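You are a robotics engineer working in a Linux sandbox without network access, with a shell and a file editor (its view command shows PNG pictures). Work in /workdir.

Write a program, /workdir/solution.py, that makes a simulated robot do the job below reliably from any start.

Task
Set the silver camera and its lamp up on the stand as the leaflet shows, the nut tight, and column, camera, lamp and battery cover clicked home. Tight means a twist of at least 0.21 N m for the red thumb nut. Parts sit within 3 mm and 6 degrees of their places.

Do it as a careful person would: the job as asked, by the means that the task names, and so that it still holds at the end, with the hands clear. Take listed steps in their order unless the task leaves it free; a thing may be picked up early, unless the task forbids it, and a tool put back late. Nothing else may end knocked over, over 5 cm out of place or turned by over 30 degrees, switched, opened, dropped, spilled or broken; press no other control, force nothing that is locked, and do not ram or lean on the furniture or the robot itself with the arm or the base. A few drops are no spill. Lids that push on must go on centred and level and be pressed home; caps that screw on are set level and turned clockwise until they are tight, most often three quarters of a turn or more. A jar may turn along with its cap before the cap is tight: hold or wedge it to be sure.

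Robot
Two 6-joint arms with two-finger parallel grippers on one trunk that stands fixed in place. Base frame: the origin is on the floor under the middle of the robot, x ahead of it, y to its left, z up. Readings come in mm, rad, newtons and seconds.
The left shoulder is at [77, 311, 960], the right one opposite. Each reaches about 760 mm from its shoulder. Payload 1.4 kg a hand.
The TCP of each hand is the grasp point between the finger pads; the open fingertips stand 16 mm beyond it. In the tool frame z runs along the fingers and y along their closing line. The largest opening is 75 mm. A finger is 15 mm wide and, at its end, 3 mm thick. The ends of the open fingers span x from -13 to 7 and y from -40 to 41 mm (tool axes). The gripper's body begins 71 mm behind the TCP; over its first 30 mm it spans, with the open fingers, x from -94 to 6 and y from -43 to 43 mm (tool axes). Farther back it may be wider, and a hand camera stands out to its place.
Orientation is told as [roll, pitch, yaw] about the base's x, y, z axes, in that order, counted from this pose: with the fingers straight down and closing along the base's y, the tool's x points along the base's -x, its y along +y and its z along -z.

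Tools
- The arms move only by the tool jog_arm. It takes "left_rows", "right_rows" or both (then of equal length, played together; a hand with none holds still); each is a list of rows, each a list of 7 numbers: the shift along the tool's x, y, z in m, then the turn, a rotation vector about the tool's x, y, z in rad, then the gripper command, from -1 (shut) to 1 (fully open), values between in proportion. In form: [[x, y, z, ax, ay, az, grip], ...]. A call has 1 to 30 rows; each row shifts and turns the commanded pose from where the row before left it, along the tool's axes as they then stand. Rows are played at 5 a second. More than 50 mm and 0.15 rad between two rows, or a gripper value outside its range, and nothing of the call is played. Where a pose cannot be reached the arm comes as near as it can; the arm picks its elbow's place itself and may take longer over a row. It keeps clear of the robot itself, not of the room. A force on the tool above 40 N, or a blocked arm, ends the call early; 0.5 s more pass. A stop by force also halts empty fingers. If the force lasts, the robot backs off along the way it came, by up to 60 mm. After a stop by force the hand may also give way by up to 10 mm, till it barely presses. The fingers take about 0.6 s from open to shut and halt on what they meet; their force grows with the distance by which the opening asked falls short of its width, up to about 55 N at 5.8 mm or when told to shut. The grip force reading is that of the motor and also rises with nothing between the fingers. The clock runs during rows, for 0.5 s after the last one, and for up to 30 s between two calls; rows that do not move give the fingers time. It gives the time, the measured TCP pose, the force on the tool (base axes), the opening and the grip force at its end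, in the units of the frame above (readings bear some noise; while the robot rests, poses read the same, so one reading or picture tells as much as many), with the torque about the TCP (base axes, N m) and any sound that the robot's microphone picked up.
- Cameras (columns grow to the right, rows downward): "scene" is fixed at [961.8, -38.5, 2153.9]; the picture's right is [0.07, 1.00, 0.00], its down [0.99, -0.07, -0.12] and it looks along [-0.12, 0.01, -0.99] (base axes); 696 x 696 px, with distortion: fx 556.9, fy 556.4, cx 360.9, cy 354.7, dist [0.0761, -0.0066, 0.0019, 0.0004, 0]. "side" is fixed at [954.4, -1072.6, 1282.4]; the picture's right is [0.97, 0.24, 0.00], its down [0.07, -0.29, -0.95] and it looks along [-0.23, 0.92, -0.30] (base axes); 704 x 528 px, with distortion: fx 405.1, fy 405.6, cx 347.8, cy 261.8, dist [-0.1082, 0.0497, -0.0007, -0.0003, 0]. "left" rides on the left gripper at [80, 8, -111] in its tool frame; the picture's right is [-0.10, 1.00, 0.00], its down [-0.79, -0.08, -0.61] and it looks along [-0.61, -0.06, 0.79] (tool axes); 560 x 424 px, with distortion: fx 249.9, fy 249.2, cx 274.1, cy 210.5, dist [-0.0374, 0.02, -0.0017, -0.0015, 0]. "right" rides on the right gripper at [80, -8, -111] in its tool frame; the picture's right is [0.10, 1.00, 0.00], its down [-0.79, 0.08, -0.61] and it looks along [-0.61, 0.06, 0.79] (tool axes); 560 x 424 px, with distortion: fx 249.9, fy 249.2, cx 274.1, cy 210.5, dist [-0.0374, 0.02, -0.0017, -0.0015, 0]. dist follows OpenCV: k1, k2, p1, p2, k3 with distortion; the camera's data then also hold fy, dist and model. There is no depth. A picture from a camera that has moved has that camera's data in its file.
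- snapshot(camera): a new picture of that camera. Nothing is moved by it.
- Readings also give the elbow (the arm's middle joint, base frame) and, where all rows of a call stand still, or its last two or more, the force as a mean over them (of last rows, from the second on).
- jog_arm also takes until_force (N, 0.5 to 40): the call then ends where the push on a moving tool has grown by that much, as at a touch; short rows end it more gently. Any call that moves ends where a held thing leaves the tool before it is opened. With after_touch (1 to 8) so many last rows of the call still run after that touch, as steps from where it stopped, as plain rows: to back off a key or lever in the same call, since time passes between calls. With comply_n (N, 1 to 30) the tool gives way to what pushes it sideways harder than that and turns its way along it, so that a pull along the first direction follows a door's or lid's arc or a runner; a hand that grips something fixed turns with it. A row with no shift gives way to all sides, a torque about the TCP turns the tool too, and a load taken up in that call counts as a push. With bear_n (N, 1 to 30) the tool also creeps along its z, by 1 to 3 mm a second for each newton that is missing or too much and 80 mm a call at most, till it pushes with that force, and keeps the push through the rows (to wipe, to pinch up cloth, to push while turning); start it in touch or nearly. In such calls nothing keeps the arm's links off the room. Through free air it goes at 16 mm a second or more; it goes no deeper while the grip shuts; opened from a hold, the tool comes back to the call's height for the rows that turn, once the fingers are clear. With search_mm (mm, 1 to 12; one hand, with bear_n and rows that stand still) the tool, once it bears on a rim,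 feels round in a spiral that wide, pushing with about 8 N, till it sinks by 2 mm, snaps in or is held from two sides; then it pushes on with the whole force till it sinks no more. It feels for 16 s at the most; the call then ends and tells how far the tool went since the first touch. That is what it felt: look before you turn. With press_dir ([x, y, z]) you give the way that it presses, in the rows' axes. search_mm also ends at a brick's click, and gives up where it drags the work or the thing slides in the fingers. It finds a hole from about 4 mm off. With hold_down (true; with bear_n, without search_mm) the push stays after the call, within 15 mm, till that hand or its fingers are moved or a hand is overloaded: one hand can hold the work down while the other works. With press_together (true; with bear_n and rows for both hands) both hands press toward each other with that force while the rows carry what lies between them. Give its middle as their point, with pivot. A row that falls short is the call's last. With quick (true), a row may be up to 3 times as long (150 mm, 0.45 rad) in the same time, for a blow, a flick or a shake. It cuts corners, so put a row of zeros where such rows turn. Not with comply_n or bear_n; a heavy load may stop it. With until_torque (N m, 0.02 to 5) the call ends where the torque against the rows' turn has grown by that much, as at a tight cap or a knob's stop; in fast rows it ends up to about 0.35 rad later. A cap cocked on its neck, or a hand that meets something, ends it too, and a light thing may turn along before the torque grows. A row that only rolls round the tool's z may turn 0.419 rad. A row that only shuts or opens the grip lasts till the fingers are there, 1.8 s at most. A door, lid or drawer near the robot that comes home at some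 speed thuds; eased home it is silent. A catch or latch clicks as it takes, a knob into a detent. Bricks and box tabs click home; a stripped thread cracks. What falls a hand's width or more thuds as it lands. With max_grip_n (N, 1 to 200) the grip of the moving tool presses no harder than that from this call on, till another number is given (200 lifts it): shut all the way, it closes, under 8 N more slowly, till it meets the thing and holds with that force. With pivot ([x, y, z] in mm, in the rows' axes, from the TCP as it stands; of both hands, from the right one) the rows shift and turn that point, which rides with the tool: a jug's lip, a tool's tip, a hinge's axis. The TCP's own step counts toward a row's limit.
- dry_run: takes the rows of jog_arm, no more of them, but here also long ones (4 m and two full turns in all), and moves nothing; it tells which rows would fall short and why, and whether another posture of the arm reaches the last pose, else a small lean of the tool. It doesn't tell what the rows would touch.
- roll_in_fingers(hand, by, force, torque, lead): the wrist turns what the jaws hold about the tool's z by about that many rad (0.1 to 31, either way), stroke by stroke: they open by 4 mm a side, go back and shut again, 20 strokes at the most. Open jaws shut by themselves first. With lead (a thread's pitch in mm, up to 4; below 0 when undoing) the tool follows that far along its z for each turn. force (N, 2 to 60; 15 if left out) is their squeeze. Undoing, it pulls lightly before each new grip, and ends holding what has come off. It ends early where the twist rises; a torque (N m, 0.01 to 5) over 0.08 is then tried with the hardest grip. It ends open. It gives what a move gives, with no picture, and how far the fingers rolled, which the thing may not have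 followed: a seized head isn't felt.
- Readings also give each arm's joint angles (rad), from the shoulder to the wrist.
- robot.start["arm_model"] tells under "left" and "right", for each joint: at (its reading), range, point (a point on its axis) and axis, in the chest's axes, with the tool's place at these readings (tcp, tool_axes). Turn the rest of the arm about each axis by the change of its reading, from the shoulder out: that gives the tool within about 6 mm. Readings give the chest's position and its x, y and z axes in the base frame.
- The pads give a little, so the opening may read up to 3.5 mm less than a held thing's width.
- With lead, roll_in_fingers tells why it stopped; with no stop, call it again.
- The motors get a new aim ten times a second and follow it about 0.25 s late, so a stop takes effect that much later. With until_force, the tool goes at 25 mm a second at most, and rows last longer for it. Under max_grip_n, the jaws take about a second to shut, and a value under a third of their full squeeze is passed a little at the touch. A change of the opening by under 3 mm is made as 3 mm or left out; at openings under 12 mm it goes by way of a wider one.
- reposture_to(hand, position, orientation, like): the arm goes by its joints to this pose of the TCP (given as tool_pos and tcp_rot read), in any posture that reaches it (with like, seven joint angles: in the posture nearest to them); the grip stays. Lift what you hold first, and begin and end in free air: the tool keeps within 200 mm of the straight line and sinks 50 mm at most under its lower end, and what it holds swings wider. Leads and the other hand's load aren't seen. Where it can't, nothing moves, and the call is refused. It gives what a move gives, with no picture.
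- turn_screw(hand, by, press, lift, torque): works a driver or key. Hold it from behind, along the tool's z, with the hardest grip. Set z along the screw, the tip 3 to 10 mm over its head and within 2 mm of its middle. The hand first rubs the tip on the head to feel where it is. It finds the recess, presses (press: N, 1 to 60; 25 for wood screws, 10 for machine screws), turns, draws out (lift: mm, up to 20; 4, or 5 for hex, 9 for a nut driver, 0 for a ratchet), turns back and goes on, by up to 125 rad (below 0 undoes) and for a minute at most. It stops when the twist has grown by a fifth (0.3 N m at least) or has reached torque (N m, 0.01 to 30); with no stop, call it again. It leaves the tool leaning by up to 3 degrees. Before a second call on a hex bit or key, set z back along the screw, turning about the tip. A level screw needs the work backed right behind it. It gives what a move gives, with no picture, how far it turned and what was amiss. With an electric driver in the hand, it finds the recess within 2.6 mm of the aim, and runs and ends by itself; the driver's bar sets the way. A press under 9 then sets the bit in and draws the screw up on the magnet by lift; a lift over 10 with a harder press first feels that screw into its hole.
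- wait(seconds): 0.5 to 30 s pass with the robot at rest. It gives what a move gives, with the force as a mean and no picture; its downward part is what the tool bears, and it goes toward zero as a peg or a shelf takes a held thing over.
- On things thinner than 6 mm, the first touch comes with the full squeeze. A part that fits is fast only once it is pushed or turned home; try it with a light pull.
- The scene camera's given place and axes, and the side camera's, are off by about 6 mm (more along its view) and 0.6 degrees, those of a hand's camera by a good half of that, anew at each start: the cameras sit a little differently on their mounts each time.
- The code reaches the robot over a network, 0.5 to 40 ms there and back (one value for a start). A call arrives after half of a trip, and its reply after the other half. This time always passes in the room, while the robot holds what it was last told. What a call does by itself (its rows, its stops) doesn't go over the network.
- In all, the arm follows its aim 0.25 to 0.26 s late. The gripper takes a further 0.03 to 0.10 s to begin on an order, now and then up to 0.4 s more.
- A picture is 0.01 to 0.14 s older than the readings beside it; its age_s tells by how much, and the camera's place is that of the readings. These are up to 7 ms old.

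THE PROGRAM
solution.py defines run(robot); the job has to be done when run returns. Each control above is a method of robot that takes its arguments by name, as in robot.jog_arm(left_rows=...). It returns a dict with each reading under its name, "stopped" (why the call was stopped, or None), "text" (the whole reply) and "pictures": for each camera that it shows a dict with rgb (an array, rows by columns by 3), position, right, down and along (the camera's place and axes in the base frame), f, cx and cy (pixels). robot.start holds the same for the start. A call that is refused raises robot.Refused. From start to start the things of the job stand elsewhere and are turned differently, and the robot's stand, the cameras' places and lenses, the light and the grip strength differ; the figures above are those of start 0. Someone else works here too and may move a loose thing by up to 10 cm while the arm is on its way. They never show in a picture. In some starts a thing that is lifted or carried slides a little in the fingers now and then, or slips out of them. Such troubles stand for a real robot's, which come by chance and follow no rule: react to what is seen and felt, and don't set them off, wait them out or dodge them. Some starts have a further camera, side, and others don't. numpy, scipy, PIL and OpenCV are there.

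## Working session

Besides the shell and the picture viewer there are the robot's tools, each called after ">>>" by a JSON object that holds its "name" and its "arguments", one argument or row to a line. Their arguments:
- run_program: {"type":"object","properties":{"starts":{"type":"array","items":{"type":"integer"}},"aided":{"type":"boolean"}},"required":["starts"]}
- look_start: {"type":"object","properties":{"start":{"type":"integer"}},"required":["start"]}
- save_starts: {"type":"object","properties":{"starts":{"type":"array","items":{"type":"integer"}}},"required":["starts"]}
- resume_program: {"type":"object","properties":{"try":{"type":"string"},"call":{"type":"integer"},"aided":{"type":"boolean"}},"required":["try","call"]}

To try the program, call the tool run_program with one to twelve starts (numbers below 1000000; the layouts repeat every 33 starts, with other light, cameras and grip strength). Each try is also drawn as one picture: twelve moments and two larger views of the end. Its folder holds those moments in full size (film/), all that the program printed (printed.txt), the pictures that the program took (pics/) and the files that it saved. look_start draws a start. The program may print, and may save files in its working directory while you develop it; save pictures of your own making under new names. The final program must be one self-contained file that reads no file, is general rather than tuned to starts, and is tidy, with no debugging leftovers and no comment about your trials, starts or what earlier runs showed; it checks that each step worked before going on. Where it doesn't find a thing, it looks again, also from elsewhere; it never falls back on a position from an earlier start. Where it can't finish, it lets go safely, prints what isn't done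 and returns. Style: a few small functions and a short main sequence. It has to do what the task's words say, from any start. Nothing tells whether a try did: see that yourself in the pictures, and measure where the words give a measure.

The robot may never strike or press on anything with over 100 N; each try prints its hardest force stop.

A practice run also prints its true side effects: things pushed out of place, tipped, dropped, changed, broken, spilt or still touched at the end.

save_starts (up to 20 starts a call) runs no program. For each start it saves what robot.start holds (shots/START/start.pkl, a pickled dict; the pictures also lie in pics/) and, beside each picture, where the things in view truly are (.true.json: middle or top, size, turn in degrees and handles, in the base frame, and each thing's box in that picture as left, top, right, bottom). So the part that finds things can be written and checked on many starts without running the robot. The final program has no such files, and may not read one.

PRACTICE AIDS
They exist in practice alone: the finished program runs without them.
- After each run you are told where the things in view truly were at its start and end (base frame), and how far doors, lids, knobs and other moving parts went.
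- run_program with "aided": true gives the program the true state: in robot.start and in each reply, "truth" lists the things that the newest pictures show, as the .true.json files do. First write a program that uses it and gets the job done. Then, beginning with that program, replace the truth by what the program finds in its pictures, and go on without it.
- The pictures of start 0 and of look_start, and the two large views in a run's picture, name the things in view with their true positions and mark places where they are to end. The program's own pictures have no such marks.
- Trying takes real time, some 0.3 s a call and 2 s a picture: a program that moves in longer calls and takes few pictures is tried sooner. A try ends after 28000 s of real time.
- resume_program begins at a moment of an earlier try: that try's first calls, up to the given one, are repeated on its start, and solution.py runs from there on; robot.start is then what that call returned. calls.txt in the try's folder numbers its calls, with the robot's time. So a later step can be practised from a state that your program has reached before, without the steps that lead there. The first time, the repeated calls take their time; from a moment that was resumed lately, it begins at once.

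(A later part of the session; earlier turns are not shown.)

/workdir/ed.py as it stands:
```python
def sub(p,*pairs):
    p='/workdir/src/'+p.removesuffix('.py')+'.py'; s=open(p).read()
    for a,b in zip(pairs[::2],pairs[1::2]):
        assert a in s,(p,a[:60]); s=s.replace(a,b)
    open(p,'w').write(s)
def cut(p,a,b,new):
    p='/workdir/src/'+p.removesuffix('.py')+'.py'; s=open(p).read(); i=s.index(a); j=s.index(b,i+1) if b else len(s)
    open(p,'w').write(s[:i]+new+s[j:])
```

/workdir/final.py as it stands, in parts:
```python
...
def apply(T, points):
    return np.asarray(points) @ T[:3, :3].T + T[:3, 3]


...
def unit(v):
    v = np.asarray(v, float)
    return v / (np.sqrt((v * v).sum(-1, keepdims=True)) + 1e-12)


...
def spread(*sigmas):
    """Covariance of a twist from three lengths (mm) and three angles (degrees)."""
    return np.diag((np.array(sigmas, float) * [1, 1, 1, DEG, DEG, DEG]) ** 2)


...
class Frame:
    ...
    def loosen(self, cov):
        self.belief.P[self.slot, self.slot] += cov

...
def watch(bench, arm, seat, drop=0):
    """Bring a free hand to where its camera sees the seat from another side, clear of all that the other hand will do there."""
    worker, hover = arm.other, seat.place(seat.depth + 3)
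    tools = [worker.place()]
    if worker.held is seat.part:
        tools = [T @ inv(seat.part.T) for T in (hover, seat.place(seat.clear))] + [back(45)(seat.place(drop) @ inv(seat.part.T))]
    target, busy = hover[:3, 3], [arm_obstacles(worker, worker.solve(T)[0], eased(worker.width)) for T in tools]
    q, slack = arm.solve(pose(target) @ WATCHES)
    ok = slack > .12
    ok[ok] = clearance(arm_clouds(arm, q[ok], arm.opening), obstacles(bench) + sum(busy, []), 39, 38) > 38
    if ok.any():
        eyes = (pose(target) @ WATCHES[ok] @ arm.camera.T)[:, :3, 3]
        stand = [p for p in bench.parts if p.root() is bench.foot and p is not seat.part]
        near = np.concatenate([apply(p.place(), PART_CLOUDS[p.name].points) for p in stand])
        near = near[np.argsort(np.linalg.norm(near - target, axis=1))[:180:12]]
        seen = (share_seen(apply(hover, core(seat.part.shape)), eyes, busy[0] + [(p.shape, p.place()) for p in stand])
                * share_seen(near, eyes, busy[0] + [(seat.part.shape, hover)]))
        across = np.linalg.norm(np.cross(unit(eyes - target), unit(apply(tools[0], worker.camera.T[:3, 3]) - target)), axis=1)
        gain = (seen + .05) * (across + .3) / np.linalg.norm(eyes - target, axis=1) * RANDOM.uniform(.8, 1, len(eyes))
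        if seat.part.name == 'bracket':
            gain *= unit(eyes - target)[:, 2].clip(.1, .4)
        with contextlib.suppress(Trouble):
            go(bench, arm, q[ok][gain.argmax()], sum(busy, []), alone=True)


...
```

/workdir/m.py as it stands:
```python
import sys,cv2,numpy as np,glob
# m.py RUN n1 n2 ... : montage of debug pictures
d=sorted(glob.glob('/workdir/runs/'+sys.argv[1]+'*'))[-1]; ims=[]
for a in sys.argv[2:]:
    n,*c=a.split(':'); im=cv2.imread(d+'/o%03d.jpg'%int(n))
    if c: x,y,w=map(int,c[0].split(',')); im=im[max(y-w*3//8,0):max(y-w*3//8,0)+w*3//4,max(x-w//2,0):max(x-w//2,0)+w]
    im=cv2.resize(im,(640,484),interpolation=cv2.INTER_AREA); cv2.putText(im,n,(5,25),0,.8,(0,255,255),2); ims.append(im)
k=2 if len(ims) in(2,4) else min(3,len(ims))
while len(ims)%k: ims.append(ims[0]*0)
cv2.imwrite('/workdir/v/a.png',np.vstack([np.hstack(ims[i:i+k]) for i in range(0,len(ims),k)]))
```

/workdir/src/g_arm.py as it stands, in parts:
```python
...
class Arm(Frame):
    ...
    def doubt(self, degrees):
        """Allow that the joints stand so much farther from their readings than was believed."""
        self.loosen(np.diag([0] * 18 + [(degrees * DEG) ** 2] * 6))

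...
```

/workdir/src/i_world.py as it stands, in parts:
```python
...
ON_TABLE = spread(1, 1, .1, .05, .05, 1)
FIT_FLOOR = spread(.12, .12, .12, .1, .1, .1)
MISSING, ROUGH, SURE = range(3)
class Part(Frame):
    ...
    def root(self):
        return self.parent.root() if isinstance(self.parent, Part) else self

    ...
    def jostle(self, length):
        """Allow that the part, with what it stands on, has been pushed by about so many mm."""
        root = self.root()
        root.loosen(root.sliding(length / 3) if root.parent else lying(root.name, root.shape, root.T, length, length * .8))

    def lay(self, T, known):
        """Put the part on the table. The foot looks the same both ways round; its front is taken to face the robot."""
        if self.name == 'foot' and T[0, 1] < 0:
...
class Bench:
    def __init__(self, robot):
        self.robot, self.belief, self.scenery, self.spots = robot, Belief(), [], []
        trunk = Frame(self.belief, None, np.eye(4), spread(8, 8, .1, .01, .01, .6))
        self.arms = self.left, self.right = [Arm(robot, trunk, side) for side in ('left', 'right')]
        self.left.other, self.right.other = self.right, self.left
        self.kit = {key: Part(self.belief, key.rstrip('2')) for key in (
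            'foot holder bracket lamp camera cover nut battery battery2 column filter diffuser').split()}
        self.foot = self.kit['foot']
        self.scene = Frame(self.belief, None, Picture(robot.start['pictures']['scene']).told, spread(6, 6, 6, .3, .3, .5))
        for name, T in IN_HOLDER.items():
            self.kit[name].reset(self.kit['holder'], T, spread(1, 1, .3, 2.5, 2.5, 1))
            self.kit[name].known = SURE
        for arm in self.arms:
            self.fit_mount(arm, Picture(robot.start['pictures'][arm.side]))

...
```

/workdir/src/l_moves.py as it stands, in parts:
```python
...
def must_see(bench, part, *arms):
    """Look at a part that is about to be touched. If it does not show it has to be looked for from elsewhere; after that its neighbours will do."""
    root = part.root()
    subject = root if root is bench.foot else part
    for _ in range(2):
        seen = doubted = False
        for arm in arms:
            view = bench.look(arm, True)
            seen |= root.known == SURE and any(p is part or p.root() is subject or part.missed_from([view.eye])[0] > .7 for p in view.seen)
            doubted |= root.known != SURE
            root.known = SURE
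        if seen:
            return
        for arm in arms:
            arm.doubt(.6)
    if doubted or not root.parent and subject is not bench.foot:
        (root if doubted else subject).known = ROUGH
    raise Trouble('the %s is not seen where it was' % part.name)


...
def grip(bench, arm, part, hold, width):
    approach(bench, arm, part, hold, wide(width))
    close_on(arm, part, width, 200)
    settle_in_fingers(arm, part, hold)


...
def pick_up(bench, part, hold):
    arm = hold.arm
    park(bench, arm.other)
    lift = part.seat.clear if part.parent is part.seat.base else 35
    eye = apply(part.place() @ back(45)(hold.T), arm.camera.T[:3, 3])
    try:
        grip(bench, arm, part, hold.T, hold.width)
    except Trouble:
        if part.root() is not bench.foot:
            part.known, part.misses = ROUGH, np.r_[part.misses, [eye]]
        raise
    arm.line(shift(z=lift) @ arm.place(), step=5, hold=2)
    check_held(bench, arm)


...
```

```bash
cd /workdir && rm -f v/a.png && python m.py 065_start112 101 104 107 110 116 117 && tail -n +$(grep -n "pic o114" runs/065_start112/log.txt | cut -d: -f1) runs/065_start112/log.txt | grep -v "settled\| go \|bracket\|column\|nut\|lamp\|cover" | head -24 | cut -c1-110; cat src/c_vision.py
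```

```text
  pic o114 call 757
TROUBLE the filter is not seen where it was call 757
   group holder q 0.59 n 535 s 1.0 [-0.190 -0.062 0.163 0.113 -0.092 0.046]
   group holder q 0.40 n 768 s 0.6 [-0.1 -0.3 0.2 -0.1 -0.0 0.0]
   fit diffuser True q 0.76 n 26 s 0.1 [0.019 -0.010 0.010 0.001 0.002 0.002]
  pic o115 call 764
   judge filter 1 best 0 23/0.40 [329.1 -115.0 766.0]
ROUTE filter 3.68 left 21 [-0.0 -3.0 73.0] [0.0 0.3 -1.0] right 64 [0.0 0.0 35.0] [-0.0 -0.6 0.8] left 21 [-0.
   fit diffuser True q 0.67 n 137 s 1.4 [0.1 -0.3 0.3 -0.1 0.0 -0.1]
   fit filter True q 0.51 n 102 s 1.8 [-0.172 0.196 0.257 -0.142 -0.105 -0.026]
  pic o116 call 771
   fit diffuser True q 0.65 n 161 s 0.5 [-0.105 -0.013 0.002 -0.047 0.001 -0.020]
   fit filter True q 0.47 n 117 s 1.5 [-0.150 0.160 0.200 -0.096 -0.071 -0.017]
  pic o117 call 774
   at grip 20 [0.2 1.1 0.9 0.2 0.8 0.4] [-0.9 2.5 -0.8]
   gripped filter 20.8 48.1 [-2.5 4.0 -1.7]
   fit foot True q 0.64 n 217 s 2.1 [-0.2 0.2 0.5 0.1 0.1 -0.1]
   fit diffuser True q 0.66 n 149 s 1.2 [0.025 -0.214 0.296 -0.120 -0.011 -0.123]
   fit filter True q 0.83 n 135 s 3.2 [-0.1 1.1 2.8 -2.8 0.1 0.2]
  pic o118 call 784
   fit filter True q 0.75 n 135 s 0.3 [0.021 -0.017 -0.087 -0.167 0.017 0.092]
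  pic o119 call 788
   fit filter True q 0.46 n 181 s 0.9 [-0.2 0.6 -0.7 -0.1 -0.1 -0.1]
   fit diffuser True q 0.67 n 44 s 0.6 [-0.0 0.4 -0.1 0.0 -0.0 0.0]
# ---------------------------------------------------------------- pictures and edge fitting

GAMMA, PIXEL_NOISE = 2, .9
ANY = (-9, 9)
# Ranges of log(red / green), of log(blue / green) and of a third of log(brightness / the table's brightness).
TONES = dict(grey=[(-.14, .22), (-.28, .15), ANY], dark=[(-.14, .32), (-.42, .15), (-9, -.17)], any=[ANY] * 3,
             blue=[(-2, -.1), (.17, 2), ANY], teal=[(-.6, -.15), (-.05, .24), ANY], red=[(.65, 3), (-.4, .3), ANY],
             green=[(-2, .08), (-2, -.25), ANY], wood=[(.1, .55), (-1.1, -.15), ANY], amber=[(.42, 1), (-3, -.75), ANY])


class Picture:
    """A picture with the lens distortion taken out, and the edge evidence in it."""

    def __init__(self, data):
        self.K = np.array([[data['f'], 0, data['cx']], [0, data.get('fy', data['f']), data['cy']], [0, 0, 1]])
        self.size = np.array(data['rgb'].shape[1::-1])
        maps = cv2.initUndistortRectifyMap(self.K, np.array(data.get('dist', np.zeros(5)), float), None, self.K,
                                           tuple(map(int, self.size)), cv2.CV_32FC1)
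        self.rgb = cv2.remap(data['rgb'].astype(np.float32), *maps, cv2.INTER_CUBIC,
                             borderMode=cv2.BORDER_REPLICATE).clip(0, 255)
        self.valid = (np.minimum(*maps) > 2) & (maps[0] < self.size[0] - 3) & (maps[1] < self.size[1] - 3)
        self.told = pose(data['position'], Rotation.from_matrix(np.c_[data['right'], data['down'], data['along']]).as_matrix())
        soft = cv2.GaussianBlur(self.rgb ** GAMMA, (0, 0), .7)
        self.gx, self.gy = (cv2.Scharr(soft, -1, *d) / 32 for d in ((1, 0), (0, 1)))
        around = cv2.GaussianBlur(soft.mean(2), (0, 0), 2.5) ** (1 / GAMMA) + 1
        self.level = (around * .03 + 1.5) * GAMMA * around ** (GAMMA - 1)
        self.maps = {}

    def project(self, points):
        K = self.K.astype(points.dtype)
        return points[..., :2] / np.maximum(points[..., 2:], 1) * K.diagonal()[:2] + K[:2, 2]

    def ray(self, pixels):
        return np.c_[(np.atleast_2d(pixels) - self.K[:2, 2]) / self.K.diagonal()[:2], np.ones(len(np.atleast_2d(pixels)))]

    def inside(self, pixels, border=3):
        ok = ((pixels > border) & (pixels < self.size - 1 - border)).all(-1)
        u, v = np.where(ok[..., None], pixels, 0).astype(int).T
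        return ok & self.valid[v, u].T

    @staticmethod
    def read(image, pixels):
        pixels = pixels.astype(np.float32)
        return cv2.remap(image, pixels[..., 0], pixels[..., 1], cv2.INTER_LINEAR, borderMode=cv2.BORDER_REPLICATE)

    def tone(self, name):
        """How well each pixel has a colour, from 0 to 1."""
        if name not in self.maps:
            logs, (low, high) = np.log(self.rgb + 4), np.transpose(TONES[name])
            light = logs.max(2) - np.percentile(logs.max(2), 80)
            colour = np.dstack([logs[..., ::2] - logs[..., 1:2], light / 3])
            self.maps[name] = (.5 - np.maximum(low - colour, colour - high).max(2) / .16).clip(0, 1).astype(np.float32) * self.valid
        return self.maps[name]

    def pick(self, image, pixels, layer=0):
        """The nearest pixels' values; the picture's border holds none."""
        u, v = ((pixels[..., k] + .5).clip(0, self.size[k] - 1).astype(int) for k in (0, 1))
        return image.ravel()[(layer * self.size[1] + v) * self.size[0] + u]

    def edges_at(self, pixels, tangent, shade, blur):
        direction = (np.arctan2(-tangent[..., 0], tangent[..., 1]) * (8 / np.pi) + 16.5).astype(int) + 8 * (shade < 0)
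        return self.pick(self.evidence(blur), pixels, (direction & np.where(shade == 0, 7, 15)) + 8 * (shade != 0)) * np.float32(.01)

    def crests(self):
        """Edge strength in 24 layers: 8 directions of any shade, then 16 that tell dark from bright."""
        xx, xy, yy = (cv2.GaussianBlur((a * b).mean(2), (0, 0), .7) for a, b in ((self.gx, self.gx), (self.gx, self.gy), (self.gy, self.gy)))
        strength = np.sqrt(np.hypot(xx - yy, 2 * xy))
        direction = np.arctan2(2 * xy, xx - yy) / 2
        crest = (strength / (cv2.dilate(strength, np.ones((3, 3))) + 1e-3)) ** 2
        strength = crest * strength ** 2 / (strength ** 2 + self.level ** 2) * self.valid
        gx, gy = self.gx.mean(2), self.gy.mean(2)
        layers = [cv2.convertScaleAbs(strength * np.cos(direction - k * np.pi / 8) ** 8, alpha=250) for k in range(8)]
        return layers + [layers[k % 8] * (gx * np.cos(k * np.pi / 8) + gy * np.sin(k * np.pi / 8) > 0) for k in range(16)]

    @functools.lru_cache(14)
    def evidence(self, blur):
        """The crests, blurred, in per cent of a perfect edge."""
        gain = .4 * np.sqrt(1 + blur ** 2 / 1.2)
        return np.array([cv2.convertScaleAbs(cv2.GaussianBlur(np.float32(layer), (0, 0), blur), alpha=gain) for layer in self.crests])


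class Outline:
    """Sample points on the visible edges of a shape at pose T (camera frame); others are (shape, pose, margin)."""

    def __init__(self, picture, shape, T, others=(), step=2.5):
        eye = inv(T)[:3, 3]
        rays = unit(eye - (shape.a + shape.b) / 2)
        f1, f2 = (shape.n1 * rays).sum(1), (shape.n2 * rays).sum(1)
        seen = np.where(shape.smooth > 0, f1 * f2 < 0, np.maximum(f1, f2) > .08)
        a, b = apply(T, shape.a), apply(T, shape.b)
        length = np.linalg.norm(picture.project(b) - picture.project(a), axis=1).clip(max=800) / step
        counts = np.ceil(length).astype(int) * (seen & (np.minimum(a[:, 2], b[:, 2]) > 15) & (length > .2))
        index = np.repeat(np.arange(len(counts)), counts)
        fraction = (np.arange(len(index)) - np.repeat(np.cumsum(counts) - counts, counts) + .5) / counts[index]
        points, rim = shape.edge_points(index, fraction, eye)
        keep = picture.inside(picture.project(apply(T, points)))
        keep[keep] = ~shape.hides(eye, points[keep] + unit(eye - points[keep]) * (.3 + 2 * shape.bevel[index[keep], None]), -.2)
        for other, place, margin in others:
            keep[keep] = ~other.hides(inv(place)[:3, 3], apply(inv(place) @ T, points[keep]), margin)
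        self.index, self.fraction, self.points = index[keep], fraction[keep], points[keep]
        index = self.index
        self.shade = shape.shade[index]
        self.weight = (shape.weight * length / counts.clip(min=1))[index] * np.where(rim[keep] | (self.shade != 0), 1, .6)
        seen_at = apply(T, self.points)
        self.pixels = picture.project(seen_at)
        self.tangent = unit(picture.project(b[index]) - picture.project(a[index]))
        self.normal = self.tangent[:, ::-1] * [1, -1]
        lens = np.zeros((len(index), 2, 3))
        lens[:, 0, 0] = lens[:, 1, 1] = 1
        lens[:, :, 2] = -seen_at[:, :2] / seen_at[:, 2:]
        lens = (lens * picture.K[0, 0] / seen_at[:, 2, None, None]) @ T[:3, :3]
        self.flow = np.concatenate([lens, np.cross(self.points[:, None], lens)], 2)
        self.J = np.einsum('ni,nij->nj', self.normal, self.flow)

    def __len__(self):
        return len(self.index)

    def offsets(self, picture, reach):
        """For each sample, how far along its normal the likeliest edge lies, and how clear that edge is."""
        steps = np.arange(-2 * reach - 1, 2 * reach + 1.1, .5)
        line = self.pixels[:, None] + steps[None, :, None] * self.normal[:, None]
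        gx, gy = (sum(picture.read(g, line + s * self.tangent[:, None]) for s in (-1.3, 0, 1.3)) / 3
                  for g in (picture.gx, picture.gy))
        across = gx * self.normal[:, None, :1] + gy * self.normal[:, None, 1:]
        along = gx * self.tangent[:, None, :1] + gy * self.tangent[:, None, 1:]
        size = np.sqrt((across ** 2).mean(2))
        clear = (size ** 2 - 3 * (along ** 2).mean(2)).clip(min=0) * (across.mean(2) * self.shade[:, None] >= 0)
        clear = clear / (clear + picture.read(picture.level, self.pixels[None]).T ** 2)
        left, mid, right = size[:, :-2], size[:, 1:-1], size[:, 2:]
        place = steps[1:-1] + .25 * (right - left) / (2 * mid - left - right).clip(min=1e-6)
        merit = ((mid >= left) & (mid > right)) * clear[:, 1:-1] * mid ** .3 * np.exp(-.5 * (steps[1:-1] / reach) ** 2)
        rows, best = np.arange(len(self)), merit.argmax(1)
        found = merit[rows, best] > 0
        return np.where(found, place[rows, best], 0), clear[rows, best + 1] * found


def search(picture, shape, T, cov, others, keep=3):
    """The few poses within the spread cov about T that the edge evidence favours most."""
    line = Outline(picture, shape, T, others)
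    if len(line) < 8:
        return []
    some = slice(None, None, len(line) // 150 + 1)
    flow, weight, rng = line.flow[some], line.weight[some] / line.weight[some].sum(), np.random.default_rng(0)
    metric = np.einsum('nij,nik->jk', flow, flow) / len(flow)
    root = np.linalg.cholesky(cov + spread(*[.01] * 6))
    sizes, axes = np.linalg.eigh(root.T @ metric @ root)
    sizes, axes = np.sqrt(sizes.clip(min=1e-9)), root @ axes
    if sizes.max() < .8:
        return [T]
    blur = 1 if sizes.max() < 3 else 2 if sizes.max() < 10 else 3
    count = int(np.clip(np.prod(np.maximum(1, 3 * sizes / blur)) * 6, 300, 12000))
    draws = rng.normal(size=(count, 6)) * 1.2 * (sizes > .4 * blur)
    for blur, width in ((blur, blur), (min(blur, 2), .6 * blur), (1, .6), (1, 0)):
        twists = (draws @ axes.T).astype(np.float32)
        pixels = line.pixels[some].astype(np.float32) + (twists @ flow.reshape(-1, 6).T.astype(np.float32)).reshape(len(draws), -1, 2)
        merit = picture.edges_at(pixels, line.tangent[some], line.shade[some], blur) @ weight - .004 * (draws ** 2).sum(1)
        best = []
        for i in np.argsort(-merit)[:400]:
            if len(best) < (12 if width else keep) and all(np.linalg.norm((draws[i] - b) * sizes) > 1.5 * blur for b in best):
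                best.append(draws[i])
        draws = np.repeat(best, 80, 0)
        draws += rng.normal(size=draws.shape) * np.minimum(width / sizes, .7) * (np.arange(len(draws)) % 80 > 0)[:, None]
    return [T @ expand(axes @ b) for b in best]


class Fit:
    """A shape's pose (camera frame) drawn onto the edges of a picture, from a start near it and a prior."""

    def __init__(self, picture, shape, T, prior, cov, others):
        stiffness = np.linalg.inv(cov + spread(*[.01] * 6))
        self.quality = self.merit = self.amount = 0
        self.T, self.info = T, np.zeros((6, 6))
        for reach in (2, 1.5, 1, 1):
            line = Outline(picture, shape, self.T, others)
            if len(line) < 8:
                return
            offset, clear = line.offsets(picture, reach)
            off_prior, step = twist_of(inv(prior) @ self.T), np.zeros(6)
            for _ in range(4):
                agree = 1 / (1 + ((offset - line.J @ step) / (.5 * reach)) ** 2) ** 2
                weight = line.weight * clear * agree / PIXEL_NOISE ** 2
                self.info = line.J.T @ (weight[:, None] * line.J)
                pull = line.J.T @ (weight * offset)
                step = np.linalg.solve(self.info + stiffness, pull - stiffness @ off_prior)
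            self.T = self.T @ expand(step)
        self.pull = pull - self.info @ step
        self.line, self.offset, self.trust = line, offset - line.J @ step, weight
        self.amount = line.weight.sum()
        self.quality = (line.weight * clear * np.exp(-.5 * (self.offset / .8) ** 2)).sum() / self.amount
        off_prior = twist_of(inv(prior) @ self.T)
        self.surprise = np.sqrt(off_prior @ stiffness @ off_prior)
        self.merit = self.quality - .004 * self.surprise ** 2


def locate(picture, shape, prior, cov, others=()):
    fits = [Fit(picture, shape, T, prior, cov, others) for T in search(picture, shape, prior, cov, others)]
    return max(fits, key=lambda fit: fit.merit, default=None)
```

View /workdir/v/a.png

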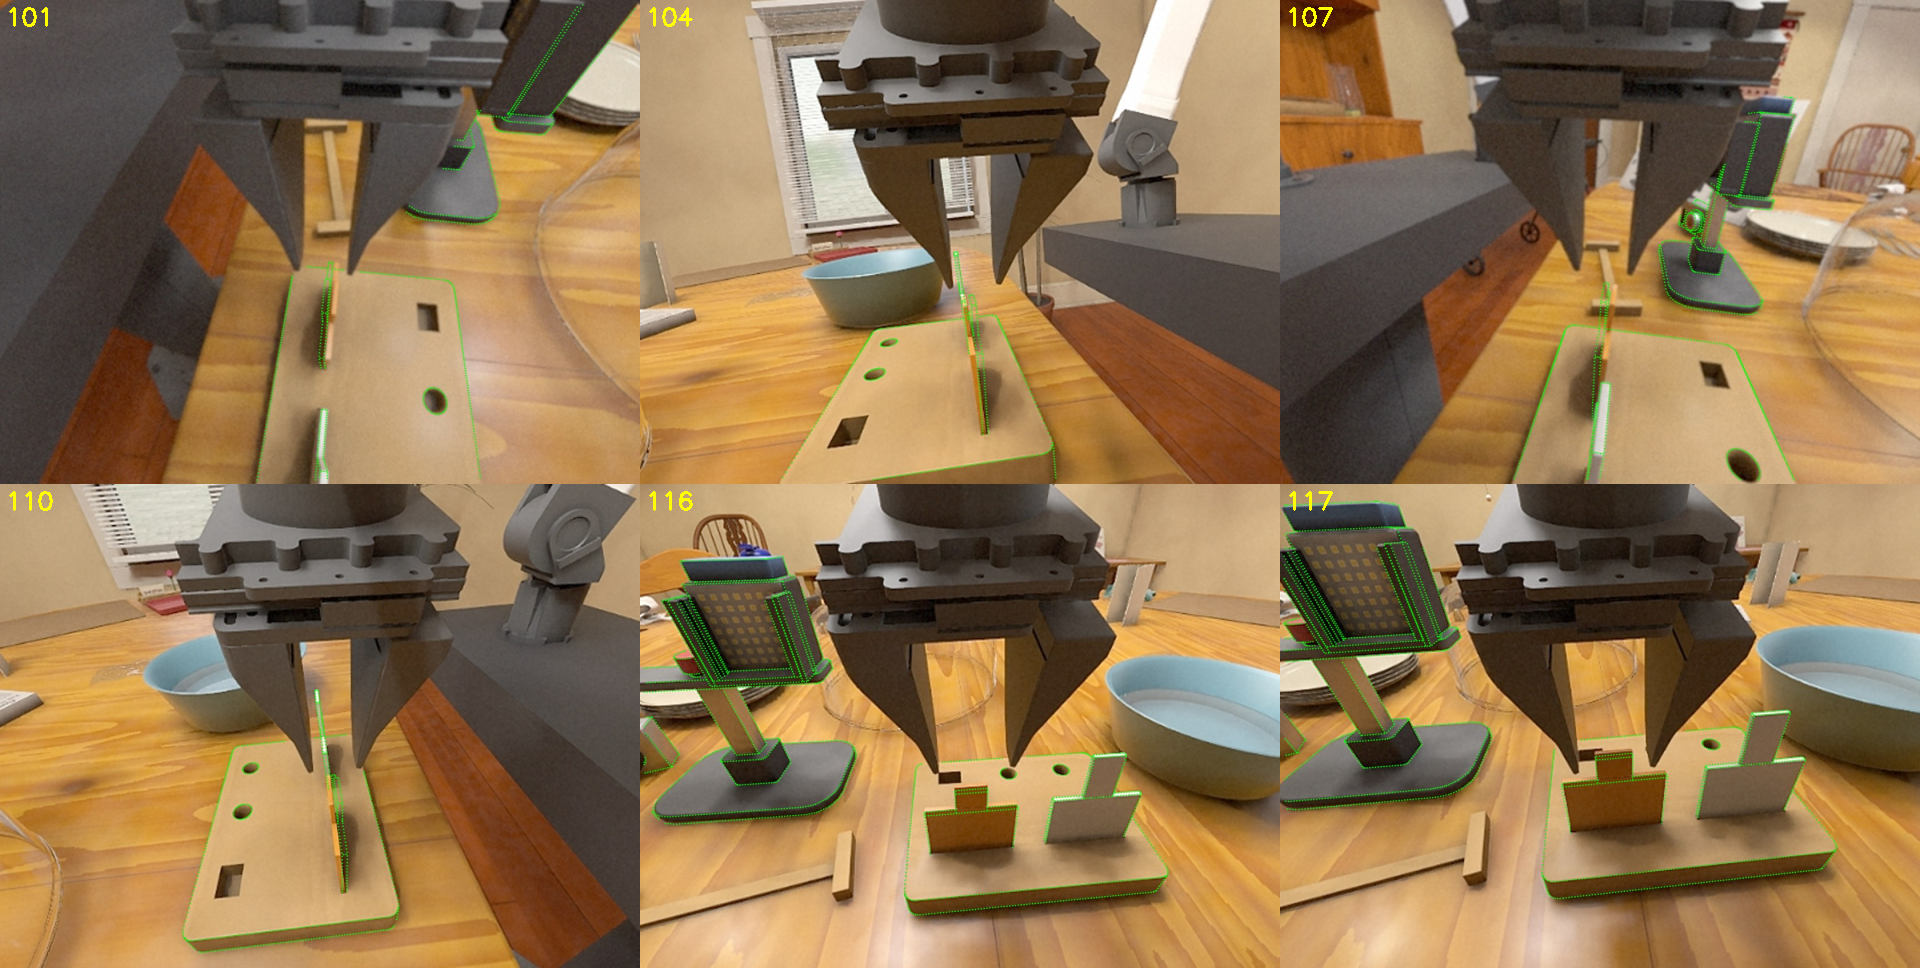

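```bash
cd /workdir && python - <<'E'
from ed import *
sub('i_world',"""FIT_FLOOR =""","""IN_SLOT = spread(1, 1, .3, 2.5, 2.5, 1)
FIT_FLOOR =""","T, spread(1, 1, .3, 2.5, 2.5, 1))","T, IN_SLOT)",
"""length, length * .8))
""","""length, length * .8))
        if root.name == 'holder':
            self.loosen(IN_SLOT)
""")
sub('l_moves',"""            arm.doubt(.6)
    if doubted""","""            arm.doubt(.6)
        part.jostle(4 if subject is part else 1)
    if doubted""","""    try:
        grip(bench, arm, part, hold.T, hold.width)""","""    part.jostle(1)
    try:
        grip(bench, arm, part, hold.T, hold.width)""")
E
awk '/STEP 4/{p=1} /STEP 5/{exit} p' runs/065_start111/log.txt | grep -v " go \|bracket\|column\|nut\|cover" | head -42 | cut -c1-130; cat src/g_arm.py
```

```text
==== STEP 4 call 522 03:43:11 MB 590
ROUTE lamp 3.37 left 70.0 [0.0 -4.0 35.0] [0.3 -1.0 0.0] right 69.5 [0.0 6.0 58.0] [0.0 0.7 -0.7]
   group lamp q 0.74 n 952 s 1.4 [-0.4 -0.0 -1.3 0.1 0.1 -0.1]
  pic o062 call 526
     settled 0 [-2.2 -0.7 -0.0 -0.2 -0.4 -0.2]
  pic o063 call 528
     settled 3 [-2.3 -0.6 -0.6 -0.1 -0.4 0.6]
     settled 0 [-2.0 0.3 0.0 0.1 -0.4 -0.0]
     settled 0 [-0.4 0.6 0.3 -0.1 0.1 -0.4]
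   at grip 30 [0.4 -0.5 -0.3 0.1 -0.1 0.4] [0.4 -1.1 2.8]
   gripped lamp 69.9 49.7 [0.2 -2.4 4.7]
   fit lamp True q 0.64 n 316 s 0.5 [-0.2 -0.3 0.1 -0.4 0.3 0.4]
  pic o064 call 537
   fit lamp True q 0.61 n 316 s 0.2 [0.006 -0.045 0.036 -0.107 -0.057 0.184]
   fit filter True q 0.59 n 82 s 0.2 [0.018 -0.040 0.033 0.018 0.013 -0.015]
   fit diffuser True q 0.58 n 76 s 0.2 [0.005 0.012 0.043 -0.025 -0.012 -0.026]
  pic o065 call 540
   fit lamp True q 0.48 n 454 s 1.3 [-0.0 0.9 0.5 0.1 0.2 -0.2]
  pic o066 call 544
     settled 0 [-1.1 -1.7 -0.1 0.1 -0.1 0.1]
   fit lamp True q 0.47 n 495 s 0.9 [-0.2 -0.4 -0.5 -0.1 0.1 -0.2]
  pic o067 call 546
     settled 4 [-1.1 -0.8 0.1 -0.3 -0.3 -0.1]
     settled 2 [-2.5 -1.0 2.1 -0.6 -1.2 -0.7]
   BLOCKED [1.1 3.9 -26.7 1.2 1.7 1.0] [-3.1 -2.0 -1.1]
   fit lamp True q 0.48 n 475 s 0.7 [-0.8 0.1 0.4 -0.2 0.0 -0.2]
  pic o068 call 555
     settled 0 [-2.3 0.9 1.3 -0.0 -0.1 -0.2]
   fit lamp True q 0.47 n 486 s 0.8 [0.9 -0.0 0.1 0.0 -0.1 -0.1]
  pic o069 call 557
     settled 0 [-2.3 0.3 1.1 0.2 -0.1 -0.2]
     settled 2 [-2.1 0.1 0.5 -0.1 -1.1 -1.0]
   BLOCKED [0.0 3.2 -26.3 0.9 1.9 1.2] [-6.0 -4.1 -1.6]
   fit lamp True q 0.49 n 477 s 0.5 [-0.2 0.3 0.5 0.1 0.0 0.1]
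  pic o070 call 562
     settled 2 [-2.7 -0.2 0.6 0.5 0.0 -0.4]
   fit lamp True q 0.47 n 489 s 0.7 [0.5 -0.2 -0.3 -0.0 -0.0 -0.2]
  pic o071 call 566
     settled 0 [-2.2 -0.4 0.5 0.7 0.1 -0.4]
     settled 2 [-1.9 -0.3 1.4 -0.5 -0.8 -0.5]
   BLOCKED [-0.1 3.0 -26.4 1.2 1.4 0.7] [-0.5 -3.6 0.4]
TROUBLE the fingers do not get round the lamp call 570
# ---------------------------------------------------------------- the arms

STIFFNESS = np.array([80, 80, 80, 10, 10, 10.])
LAG = np.array([.0075, .022, .018, .017, .013, .013])
JUMP = np.array([.0015, .004, .0015, .003, .003, .002])
POSE_WEIGHT = np.array([.0035, .0035, .0035, 1, 1, 1])
WOBBLE = np.array([.1, .08, .1, .15, .15, .2]) * DEG
WEIGHT = dict(column=1.5, bracket=1, nut=.1, lamp=1, camera=2, cover=.1, battery=.2, filter=.1, diffuser=.1)
FINGERS_DOWN = turn(Y, 180)


class Arm(Frame):
    """A hand's true tool frame. Its state holds, for each joint, the reading's offset, sag, play and wobble."""

    def __init__(self, robot, trunk, side):
        self.robot, self.side, self.chain, belief = robot, side, Chain(robot.start, side), trunk.belief
        base = adjoint(pose(-self.chain.points[0]))
        base = Frame(belief, trunk, np.eye(4), np.linalg.inv(base) @ spread(2, 2, 2, .4, .4, .4) @ np.linalg.inv(base).T)
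        sigma = np.array([[2] * 6, [.03, .04, .1, .2, .2, .2], [.06] * 6, WOBBLE / DEG]) * DEG
        super().__init__(belief, base, None, np.diag(sigma.ravel() ** 2))
        self.errors = np.array([[0] * 6, [.05, .05, .1, .35, .35, .35], [.16, .1, .1, .15, .07, .07], [0] * 6]) * DEG
        self.camera = Frame(belief, self, MOUNT[side], MOUNT_SPREAD)
        self.q = self.aim = self.chain.rest
        self.grip, self.held, self.width, self.links = 1, None, 0, link_clouds(self.chain)
        self.parked = self.clicked = False
        self.read(robot.start)

    def told(self, reply):
        return pose(reply[self.side + '_tool_pos'], Rotation.from_euler('xyz', reply[self.side + '_tcp_rot']).as_matrix()) @ FINGERS_DOWN

    def read(self, reply):
        self.opening, self.squeeze = reply[self.side + '_gripper_width'], reply[self.side + '_finger_force']
        self.wrench = np.r_[reply[self.side + '_wrist_force'], reply[self.side + '_wrist_torque']]
        self.clicked |= any(sound in str(reply.get('heard')) for sound in ('snap', 'click'))
        q = np.array(reply[self.side + '_joint angles'])[Chain.USED]
        J = self.chain.jacobian(q) * POSE_WEIGHT[:, None]
        self.moved(q + np.linalg.solve(J.T @ J + np.eye(6), J.T @ (POSE_WEIGHT * twist_of(inv(self.chain.forward(q)) @ self.told(reply)))))

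    def moved(self, q):
        """Take in a new posture; the wobble is forgotten as the joints turn."""
        fade = np.exp(-abs(q - self.q) / .1 - abs(q - self.q).max() / .4)
        wobble = np.arange(self.slot.stop - 6, self.slot.stop)
        self.belief.P[wobble] *= fade[:, None]
        self.belief.P[:, wobble] *= fade
        self.belief.P[wobble, wobble] += (1 - fade ** 2) * WOBBLE ** 2
        self.errors[3] *= fade
        self.q = q
        weight = self.chain.weight(q)
        load = weight - STIFFNESS * (self.aim - q)
        self.causes = np.array([np.ones(6), load, np.tanh(load / STIFFNESS / .007), np.ones(6)])
        self.lag = LAG + [0, .0021 * (weight[1] - 7), 0, .004 * (abs(weight[3]) - 1), 0, 0]
        self.correct(np.zeros(24))

    def correct(self, step):
        self.errors += step.reshape(4, 6)
        self.angles = self.q + (self.errors * self.causes).sum(0)
        self.T = self.chain.forward(self.angles)
        self.J = np.hstack(self.chain.jacobian(self.angles) * self.causes[:, None])

    def jacobian(self):
        J = adjoint(inv(self.T)) @ self.parent.jacobian()
        J[:, self.slot] += self.J
        return J

    def solve(self, T):
        """The readings at which the tool would truly be at T, and their distance from the limits."""
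        q, slack = self.chain.solve(inv(self.parent.place()) @ T)
        q = q - (self.angles - self.q)
        return q, np.minimum(slack, np.minimum(q - self.chain.range[:, 0], self.chain.range[:, 1] - q).min(-1))

    def pose_at(self, q):
        return self.parent.place() @ self.chain.forward(q + self.angles - self.q)

    def rows(self, aims):
        poses = self.chain.forward(np.vstack([self.aim, aims]))
        return [[*map(float, twist_of(inv(a) @ b) * [.001, .001, .001, 1, 1, 1]), float(self.grip)] for a, b in zip(poses, poses[1:])]

    def command(self, aims, hold=1, **options):
        """Play joint aims as rows, splitting those that are too long."""
        fine, last = [], self.aim
        for aim in np.clip(aims, *(self.chain.range + [.004, -.004]).T):
            step = twist_of(inv(self.chain.forward(last)) @ self.chain.forward(aim))
            count = int(max(np.linalg.norm(step[:3]) / 44, np.linalg.norm(step[3:]) / .13)) + 1
            fine += list(np.linspace(last, aim, count + 1)[1:])
            last = aim
        fine += [last] * hold
        for i in range(0, len(fine), 30):
            reply = self.play(self.rows(fine[i:i + 30]), fine[i:i + 30][-1], **options)
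            if reply['stopped'] or 'reach' in reply['text']:
                break
        return reply

    def play(self, rows, aim, **options):
        """Play rows that end at the aim. A stop sets the aims of both arms to where the arms are."""
        reply = self.robot.jog_arm(**{self.side + '_rows': rows}, **options)
        self.aim = aim
        for arm in (self, self.other):
            arm.read(reply)
            if reply['stopped'] or arm is self and 'reach' in reply['text']:
                if arm is self: log('STOP', reply['stopped'], [l for l in reply['text'].split('\n') if 'reach' in l])
                arm.aim = arm.q
                arm.read(reply)
        return reply

    def effort(self, force, at=np.eye(4)):
        """How far the aims must lead to push with this force (N, room axes) at the frame `at` of the tool."""
        J = adjoint(inv(at)) @ self.chain.jacobian(self.angles)
        return J[:3].T @ (self.place() @ at)[:3, :3].T @ force / 1000 / STIFFNESS

    def neutral(self):
        """The lead that just carries the load."""
        lead = np.array([0, -.003, 0, 0, 0, 0])
        if self.held:
            lead += self.effort(Z * WEIGHT[self.held.name], inv(self.place()) @ self.held.place() @ pose(self.held.shape.middle))
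        return lead

    def follow(self, postures, push=np.zeros(3), **options):
        """Go through postures, each aim leading by what the joint's friction will hold back."""
        aims, last, neutral = [], self.q, self.neutral() + self.effort(push)
        lead = np.clip(self.aim - self.q - neutral, -self.lag, self.lag)
        for q in postures:
            lead = np.clip(lead + 8 * (q - last), -self.lag, self.lag)
            aims.append(q + lead + neutral)
            last = q
        return self.command(aims, **options)

    def aim_for(self, goal, at, force):
        """The aim that leads the frame `at` toward a near goal, pushing with the force as well."""
        q = self.solve(goal @ inv(at))[0]
        return q + self.lag * np.tanh((q - self.q) / .002) + self.neutral() + self.effort(np.array(force, float), at)

    def bear(self, goal, at, force, rows=3):
        return self.command(np.linspace(self.aim, self.aim_for(goal, at, force), rows + 1)[1:])

    def line(self, T, step=25, **options):
        start = self.place()
        way = twist_of(inv(start) @ T)
        count = int(max(np.linalg.norm(way[:3]), 220 * np.linalg.norm(way[3:])) / step) + 1
        return self.follow(self.solve(np.array([blend(start, T, s) for s in np.linspace(0, 1, count + 1)[1:]]))[0], **options)

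    def set_grip(self, opening, **options):
        self.grip = np.clip(opening / 37.5 - 1, -1, 1)
        return self.command([self.aim], hold=3, **options)

    def close_gently(self, width):
        """Narrow the fingers, a few millimetres a row, until they just touch a thing of this width."""
        grips = np.arange(width - .5, self.opening - 2, 3.5)[::-1] / 37.5 - 1
        if len(grips) and width > 12:
            self.grip = grips[-1]
            self.play([[0] * 6 + [float(grip)] for grip in grips], self.aim)

    def doubt(self, degrees):
        """Allow that the joints stand so much farther from their readings than was believed."""
        self.loosen(np.diag([0] * 18 + [(degrees * DEG) ** 2] * 6))

    def settle(self, goal, at=np.eye(4), tolerance=(1, 1, 1.5, 1.5, 1.5, 1), tries=6):
        """Bring the frame `at` of the tool onto the goal, using the stickiest joints least."""
        scale = 1 / (np.array(tolerance) * [1, 1, 1, DEG, DEG, DEG])
        leads = {way: self.neutral() + way * self.lag for way in (1, -1)}
        for k in range(tries + 1):
            error = twist_of(inv(self.place() @ at) @ goal) * scale
            if abs(error).max() < 1 or k == tries:
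                log('     settled', k, error / scale / [1, 1, 1, DEG, DEG, DEG], *(['q', self.q * 100, 'lead', (self.aim - self.q - self.neutral()) * 1000, self.wrench] if abs(error).max() > 2.5 else []))
                return abs(error).max() < 1
            J = adjoint(inv(at)) @ self.chain.jacobian(self.angles) * scale[:, None]
            options = []
            for moving in list(itertools.product((0, 1), repeat=6))[1:]:
                used = J * moving
                step = np.linalg.solve(used.T @ used + np.eye(6) * 300, used.T @ error)
                options.append((((error - used @ step) ** 2).sum() + ((used * JUMP) ** 2).sum(), step))
            step, before = min(options, key=lambda option: option[0])[1], self.q
            lead = np.where(step > 0, leads[1], np.where(step < 0, leads[-1], (leads[1] + leads[-1]) / 2))
            self.command(np.linspace(self.q + lead, self.q + step + lead, 3)[1:], hold=0)
            if VERBOSE: log('       dq', (self.q - before) * 1000, 'want', step * 1000, 'lead', (self.aim - self.q - self.neutral()) * 1000, self.wrench[:3])
            for way in (1, -1):
                stuck = abs(self.q - before) < .0015
                leads[way] += (way * step > 0) * np.where(stuck, step + way * .002, .8 * (before + step - self.q))

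    def resync(self):
        """Rows are relative, so the robot's aim drifts from ours; set both to where the arm is."""
        told = self.chain.forward(self.q) @ FINGERS_DOWN
        with contextlib.suppress(self.robot.Refused):
            reply = self.robot.reposture_to(hand=self.side, position=told[:3, 3].tolist(), like=np.insert(self.q, 2, 0).tolist(),
                                            orientation=Rotation.from_matrix(told[:3, :3]).as_euler('xyz').tolist())
            self.aim = self.q
            self.read(reply)
```

```bash
cd /workdir && awk '/STEP 9/{p=1} /STEP 10/{exit} p' runs/065_start115/log.txt | grep -v " go \|bracket\|column\|nut\|cover\|settled\|fit filter\|fit lamp\|group\|fit foot" | sed 's/-0\.0/0/g; s/^ *//' | head -64 | cut -c1-110
```

```text
==== STEP 9 call 807 03:48:42 MB 612
ROUTE diffuser 1.03 left 3 [3.0 0 88.0] [0.8 0 -0.6]
fit diffuser True q 0.68 n 105 s 0.7 [0.044 0.142 0.042 051 021 056]
pic o122 call 813
fit diffuser True q 0.70 n 110 s 0.6 [0.019 0.078 0.029 084 003 008]
pic o123 call 815
at grip 30 [0.4 0.9 -0.1 0.0 0.3 -0.5] [-2.7 5.3 -0.8]
gripped diffuser 2.0 55.1 [-2.3 6.2 0.2]
fit diffuser True q 0.68 n 125 s 1.0 [0.5 -0.5 0.9 -0.1 0.4 -0.5]
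pic o124 call 822
fit diffuser True q 0.74 n 124 s 0.7 [3.6 -0.2 0.5 -0.1 -1.8 0.0]
pic o125 call 825
watch 459 seen 1.00 across 0.86 [20.0 -239.0 109.2]
fit diffuser True q 0.66 n 92 s 0.6 [0.3 0.2 0.4 0 -0.6 0.1]
pic o126 call 828
fit diffuser True q 0.74 n 124 s 0.3 [0.8 -0.1 0.0 0 -0.3 0]
pic o127 call 829
lined 99 [-1.0 0.3 98.1 0.2 -0.1 -0.2] [2.7 1.0 1.0]
lined 85.60643905626063 [0.3 0.3 84.3 -0.2 0.2 0.0] [2.7 1.1 1.1]
lined 73.15321952813032 [-0.7 -0.7 71.0 -0.4 0.1 0.4] [2.7 1.1 1.1]
fit diffuser True q 0.58 n 89 s 0.3 [0.081 054 016 0.077 008 0.028]
pic o128 call 842
fit diffuser True q 0.70 n 124 s 0.6 [0.5 0.1 0.0 0.1 -0.2 -0.1]
pic o129 call 843
lined 60.7 [0.3 1.0 59.5 0.0 -0.1 0.2] [2.8 0.2 0.5]
lower [-0.8 -0.2 57.0 -0.1 0.2 0.1] [3.9 -1.9 1.8]
lower [0.5 1.4 57.1 0.5 -0.4 0.1] [5.3 -2.2 3.6]
lower [0.9 1.3 56.7 0.6 -0.4 0.0] [-0.6 0.8 3.7]
feel 0 [0.9 1.9 56.5 0.1 0.0 0.1] [-5.3 2.1 1.7]
feel 1 [1.7 0.4 56.9 0.3 -0.2 -0.1] [6.0 -3.4 6.1]
feel 2 [2.5 1.9 57.6 0.6 -0.6 -0.1] [2.2 -3.6 8.1]
fit diffuser True q 0.61 n 88 s 0.8 [0.2 -0.5 -0.4 -0.2 -0.1 0]
pic o130 call 856
fit diffuser True q 0.70 n 125 s 0.6 [0.3 0.0 0.0 0.1 -0.1 -0.1]
pic o131 call 857
feel 3 [1.1 -0.1 55.5 0.1 -0.2 -0.1] [-4.7 2.4 2.0]
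feel 4 [0.6 0.8 55.4 0.2 -0.2 0.1] [1.1 -1.9 10.3]
feel 5 [1.8 1.0 56.1 0.3 -0.4 0] [0.2 -0.4 8.1]
fit diffuser True q 0.57 n 90 s 1.0 [-0.3 1.0 -0.1 0.2 0.2 0.2]
pic o132 call 863
fit diffuser True q 0.66 n 124 s 0.6 [0.187 0.015 0.037 0.119 058 028]
pic o133 call 864
lined 60.7 [-0.8 0.2 60.2 -0.2 0.8 0.1] [2.6 0.2 0.4]
lower [-0.2 -1.5 56.4 0.1 0.2 -0.1] [4.8 -1.8 1.8]
lower [-0.3 1.2 56.7 0.1 -0.3 0.1] [3.1 -2.2 2.3]
lower [1.0 1.2 57.1 0.5 -0.7 0.1] [5.1 -2.0 3.9]
feel 0 [1.2 1.3 56.8 0.1 -0.3 0.0] [-4.1 3.6 2.1]
feel 1 [0.7 1.3 56.6 0.0 -0.2 0] [5.6 -2.5 6.9]
feel 2 [0.5 0.9 57.1 0.5 -0.4 0.1] [3.7 -2.2 5.7]
fit diffuser True q 0.68 n 111 s 0.7 [0.4 -0.7 -0.1 0 -0.1 -0.1]
pic o134 call 877
fit diffuser True q 0.65 n 123 s 0.9 [0.294 0.114 0.004 0.106 -0.114 081]
pic o135 call 878
feel 3 [1.3 -1.5 56.0 -0.2 0 -0.2] [-3.3 2.3 2.9]
feel 4 [0.2 0.2 56.1 0.4 -0.2 0.0] [2.7 -3.9 5.8]
feel 5 [0.1 0.1 56.6 0.2 -0.2 0] [-2.2 -0.2 2.8]
fit diffuser True q 0.61 n 91 s 1.5 [0.2 1.2 0.3 0.0 -0.2 0.1]
fit camera False q 0.13 n 11 s 0.0 [006 015 000 0.000 0.000 0.001]
pic o136 call 884
fit diffuser True q 0.68 n 125 s 0.6 [0.228 027 0.017 0.097 -0.106 010]
pic o137 call 885
lined 60.7 [0.4 0.6 61.3 0.2 -0.2 0.1] [2.7 0.2 0.5]
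lower [0.5 -0.1 56.3 0.0 0.1 0.4] [0.9 -0.4 2.3]
lower [2.1 0.2 56.5 0.3 -0.4 0.0] [2.8 -2.1 4.5]
```

```bash
cd /workdir && python - <<'E'
from ed import *
sub('o_fit',"""        across = np.linalg.norm(np.cross(unit(eyes - target), unit(apply(tools[0], worker.camera.T[:3, 3]) - target)), axis=1)
""","""        rays, own_ray = unit(eyes - target), unit(apply(tools[0], worker.camera.T[:3, 3]) - target)
        across = np.linalg.norm(np.cross(rays, own_ray), axis=1)
""","""            gain *= unit(eyes - target)[:, 2].clip(.1, .4)
""","""            gain *= rays[:, 2].clip(.1, .4)
        if seat.part.name in ('filter', 'diffuser'):
            gain *= np.maximum(abs(rays @ hover[:3, 1]), abs(own_ray @ hover[:3, 1])).clip(.1, .5)
""")
E
for r in runs/06[235]_*; do awk '/STEP 8/{p=1} /STEP 10/{exit} p' $r/log.txt | grep "^ *watch\|lined 60.7" | awk '/watch/{w=$7" "$8" "$9} /lined/{n++; if(w!=""){printf "%s sd %s %s %s | ", w,$9,$10,$11; w=""}} END{print n}' | sed "s/^/${r:5} /"; done; awk '/STEP 8/{p=1} /STEP 9/{exit} p' runs/065_start116/log.txt | grep -v " go \|bracket\|column\|nut\|cover\|settled\|fit diffuser\|fit lamp\|group\|fit foot" | sed 's/-0\.0/0/g; s/^ *//' | head -34 | tail -24| cut -c1-110
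```

```text
062_start92 [70.5 237.0 26.9] sd [0.7 0.6 0.6] | [12.8 212.5 -20.6] sd [0.5 0.4 0.4] | 2
062_start93 [-15.4 218.8 -8.5] sd [0.226 0.293 0.285] | [-122.9 156.9 -59.1] sd [0.8 0.7 0.7] | 2
062_start95 [14.4 229.3 77.0] sd [0.4 0.5 0.5] | [14.4 229.3 77.0] sd [0.6 0.5 0.7] | 2
062_start96 [-15.2 230.6 -5.2] sd [0.2 0.3 0.3] | [-15.2 230.5 -5.2] sd [0.6 0.5 0.6] | 2
062_start97 [53.2 249.4 74.1] sd [0.8 0.7 0.7] | [16.7 210.7 -20.4] sd [0.3 0.3 0.3] | 2
062_start98 [-43.6 221.9 4.7] sd [0.229 0.239 0.246] | [-0.2 241.9 22.1] sd [0.5 0.4 0.5] | 2
063_start100 [6.8 237.1 54.9] sd [0.6 0.5 0.5] | [3.4 234.5 35.1] sd [0.2 0.3 0.3] | 2
063_start101 [4.6 229.3 39.1] sd [0.2 0.3 0.3] | [-28.7 218.1 -57.2] sd [0.243 0.262 0.292] | 2
063_start102 [-59.6 207.5 -24.5] sd [0.3 0.3 0.3] | [-53.7 196.9 10.2] sd [0.229 0.251 0.261] | 2
063_start103 [18.4 234.0 62.0] sd [0.6 0.5 0.8] | [-29.2 232.2 18.7] sd [0.8 0.6 0.8] | 2
063_start104 [18.1 226.9 60.2] sd [0.2 0.4 0.3] | [-17.5 226.4 -30.1] sd [0.5 0.4 0.6] | 2
063_start105 [-64.5 -216.0 38.2] sd [0.2 0.3 0.3] | [48.3 213.5 74.1] sd [0.6 0.2 0.3] | 2
065_start111 [-46.3 226.6 -11.5] sd [0.6 0.5 0.6] | [4.4 215.3 26.1] sd [0.8 0.7 0.9] | 4
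065_start112 [3.0 -247.6 28.0] sd [0.2 0.4 0.3] | [-19.2 -212.9 93.2] sd [1.4 0.2 0.4] | 2
065_start113 [6.4 218.9 23.5] sd [0.2 0.4 0.3] | [-10.9 224.3 -6.8] sd [0.2 0.3 0.3] | 2
065_start114 [-51.7 202.3 7.2] sd [0.4 0.4 0.4] | [-51.7 202.2 7.2] sd [0.5 0.6 0.5] | 2
065_start115 [-16.1 222.0 -3.8] sd [0.240 0.294 0.267] | [20.0 -239.0 109.2] sd [2.8 0.2 0.5] | [20.0 -239.0 109.2] sd [2.0 0.4 0.6] | 6
065_start116 [3.8 -242.4 4.1] sd [0.6 1.1 0.8] | [-18.3 -226.0 24.6] sd [0.4 0.4 0.4] | [4.5 -170.7 33.6] sd [2.0 0.5 0.9] | 4
pic o108 call 736
fit filter True q 0.81 n 178 s 0.4 [0.062 -0.247 0.023 0.160 -0.112 017]
pic o109 call 739
watch 266 seen 1.00 across 0.99 [3.8 -242.4 4.1]
fit filter True q 0.65 n 60 s 3.4 [0.1 2.3 -0.8 -0.5 0 0.4]
pic o110 call 742
fit filter True q 0.78 n 177 s 1.7 [-0.1 -0.7 0.2 0.0 0.1 0]
pic o111 call 743
lined 95 [-0.7 0.8 94.3 -0.2 0.2 0.1] [0.6 0.5 0.5]
lined 83.11027885826098 [-0.6 0 82.9 0.0 0.1 -0.1] [0.9 0.8 0.9]
lined 71.9051394291305 [-0.1 -0.7 71.5 -0.2 0.2 0] [1.0 0.9 1.0]
SLID filter 4 0.43 -> 0.66 [-0.3 5.5 0.3 0.8 0.1 0.8]
fit filter True q 0.66 n 57 s 1.3 [-0.3 5.5 0.3 0.8 0.1 0.8]
pic o112 call 759
SLID filter 4 0.35 -> 0.53 [-1.5 -2.5 -3.1 -4.9 0.7 0.2]
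fit filter True q 0.53 n 172 s 2.2 [-1.5 -2.5 -3.1 -4.9 0.7 0.2]
pic o113 call 760
lined 60.7 [0.3 -0.4 61.3 -1.7 0.3 0.4] [0.6 1.1 0.8]
lower [-1.4 -1.6 54.6 -0.5 0 -0.2] [4.5 -4.0 2.4]
lower [-0.9 -1.6 54.4 0 0.3 -0.1] [0.4 -0.4 4.6]
lower [-1.4 0.8 54.0 0.4 0.3 0.2] [0.6 -2.3 7.6]
lower [-1.3 1.1 54.3 0.5 0.3 0.2] [0.6 -2.8 8.5]
slide [-1.3 1.1 54.3 0.5 0.3 0.2] [0.6 -2.8 8.5]
slide [-1.0 0.9 54.0 0.9 -0.1 0.2] [0.8 -2.6 7.7]
```

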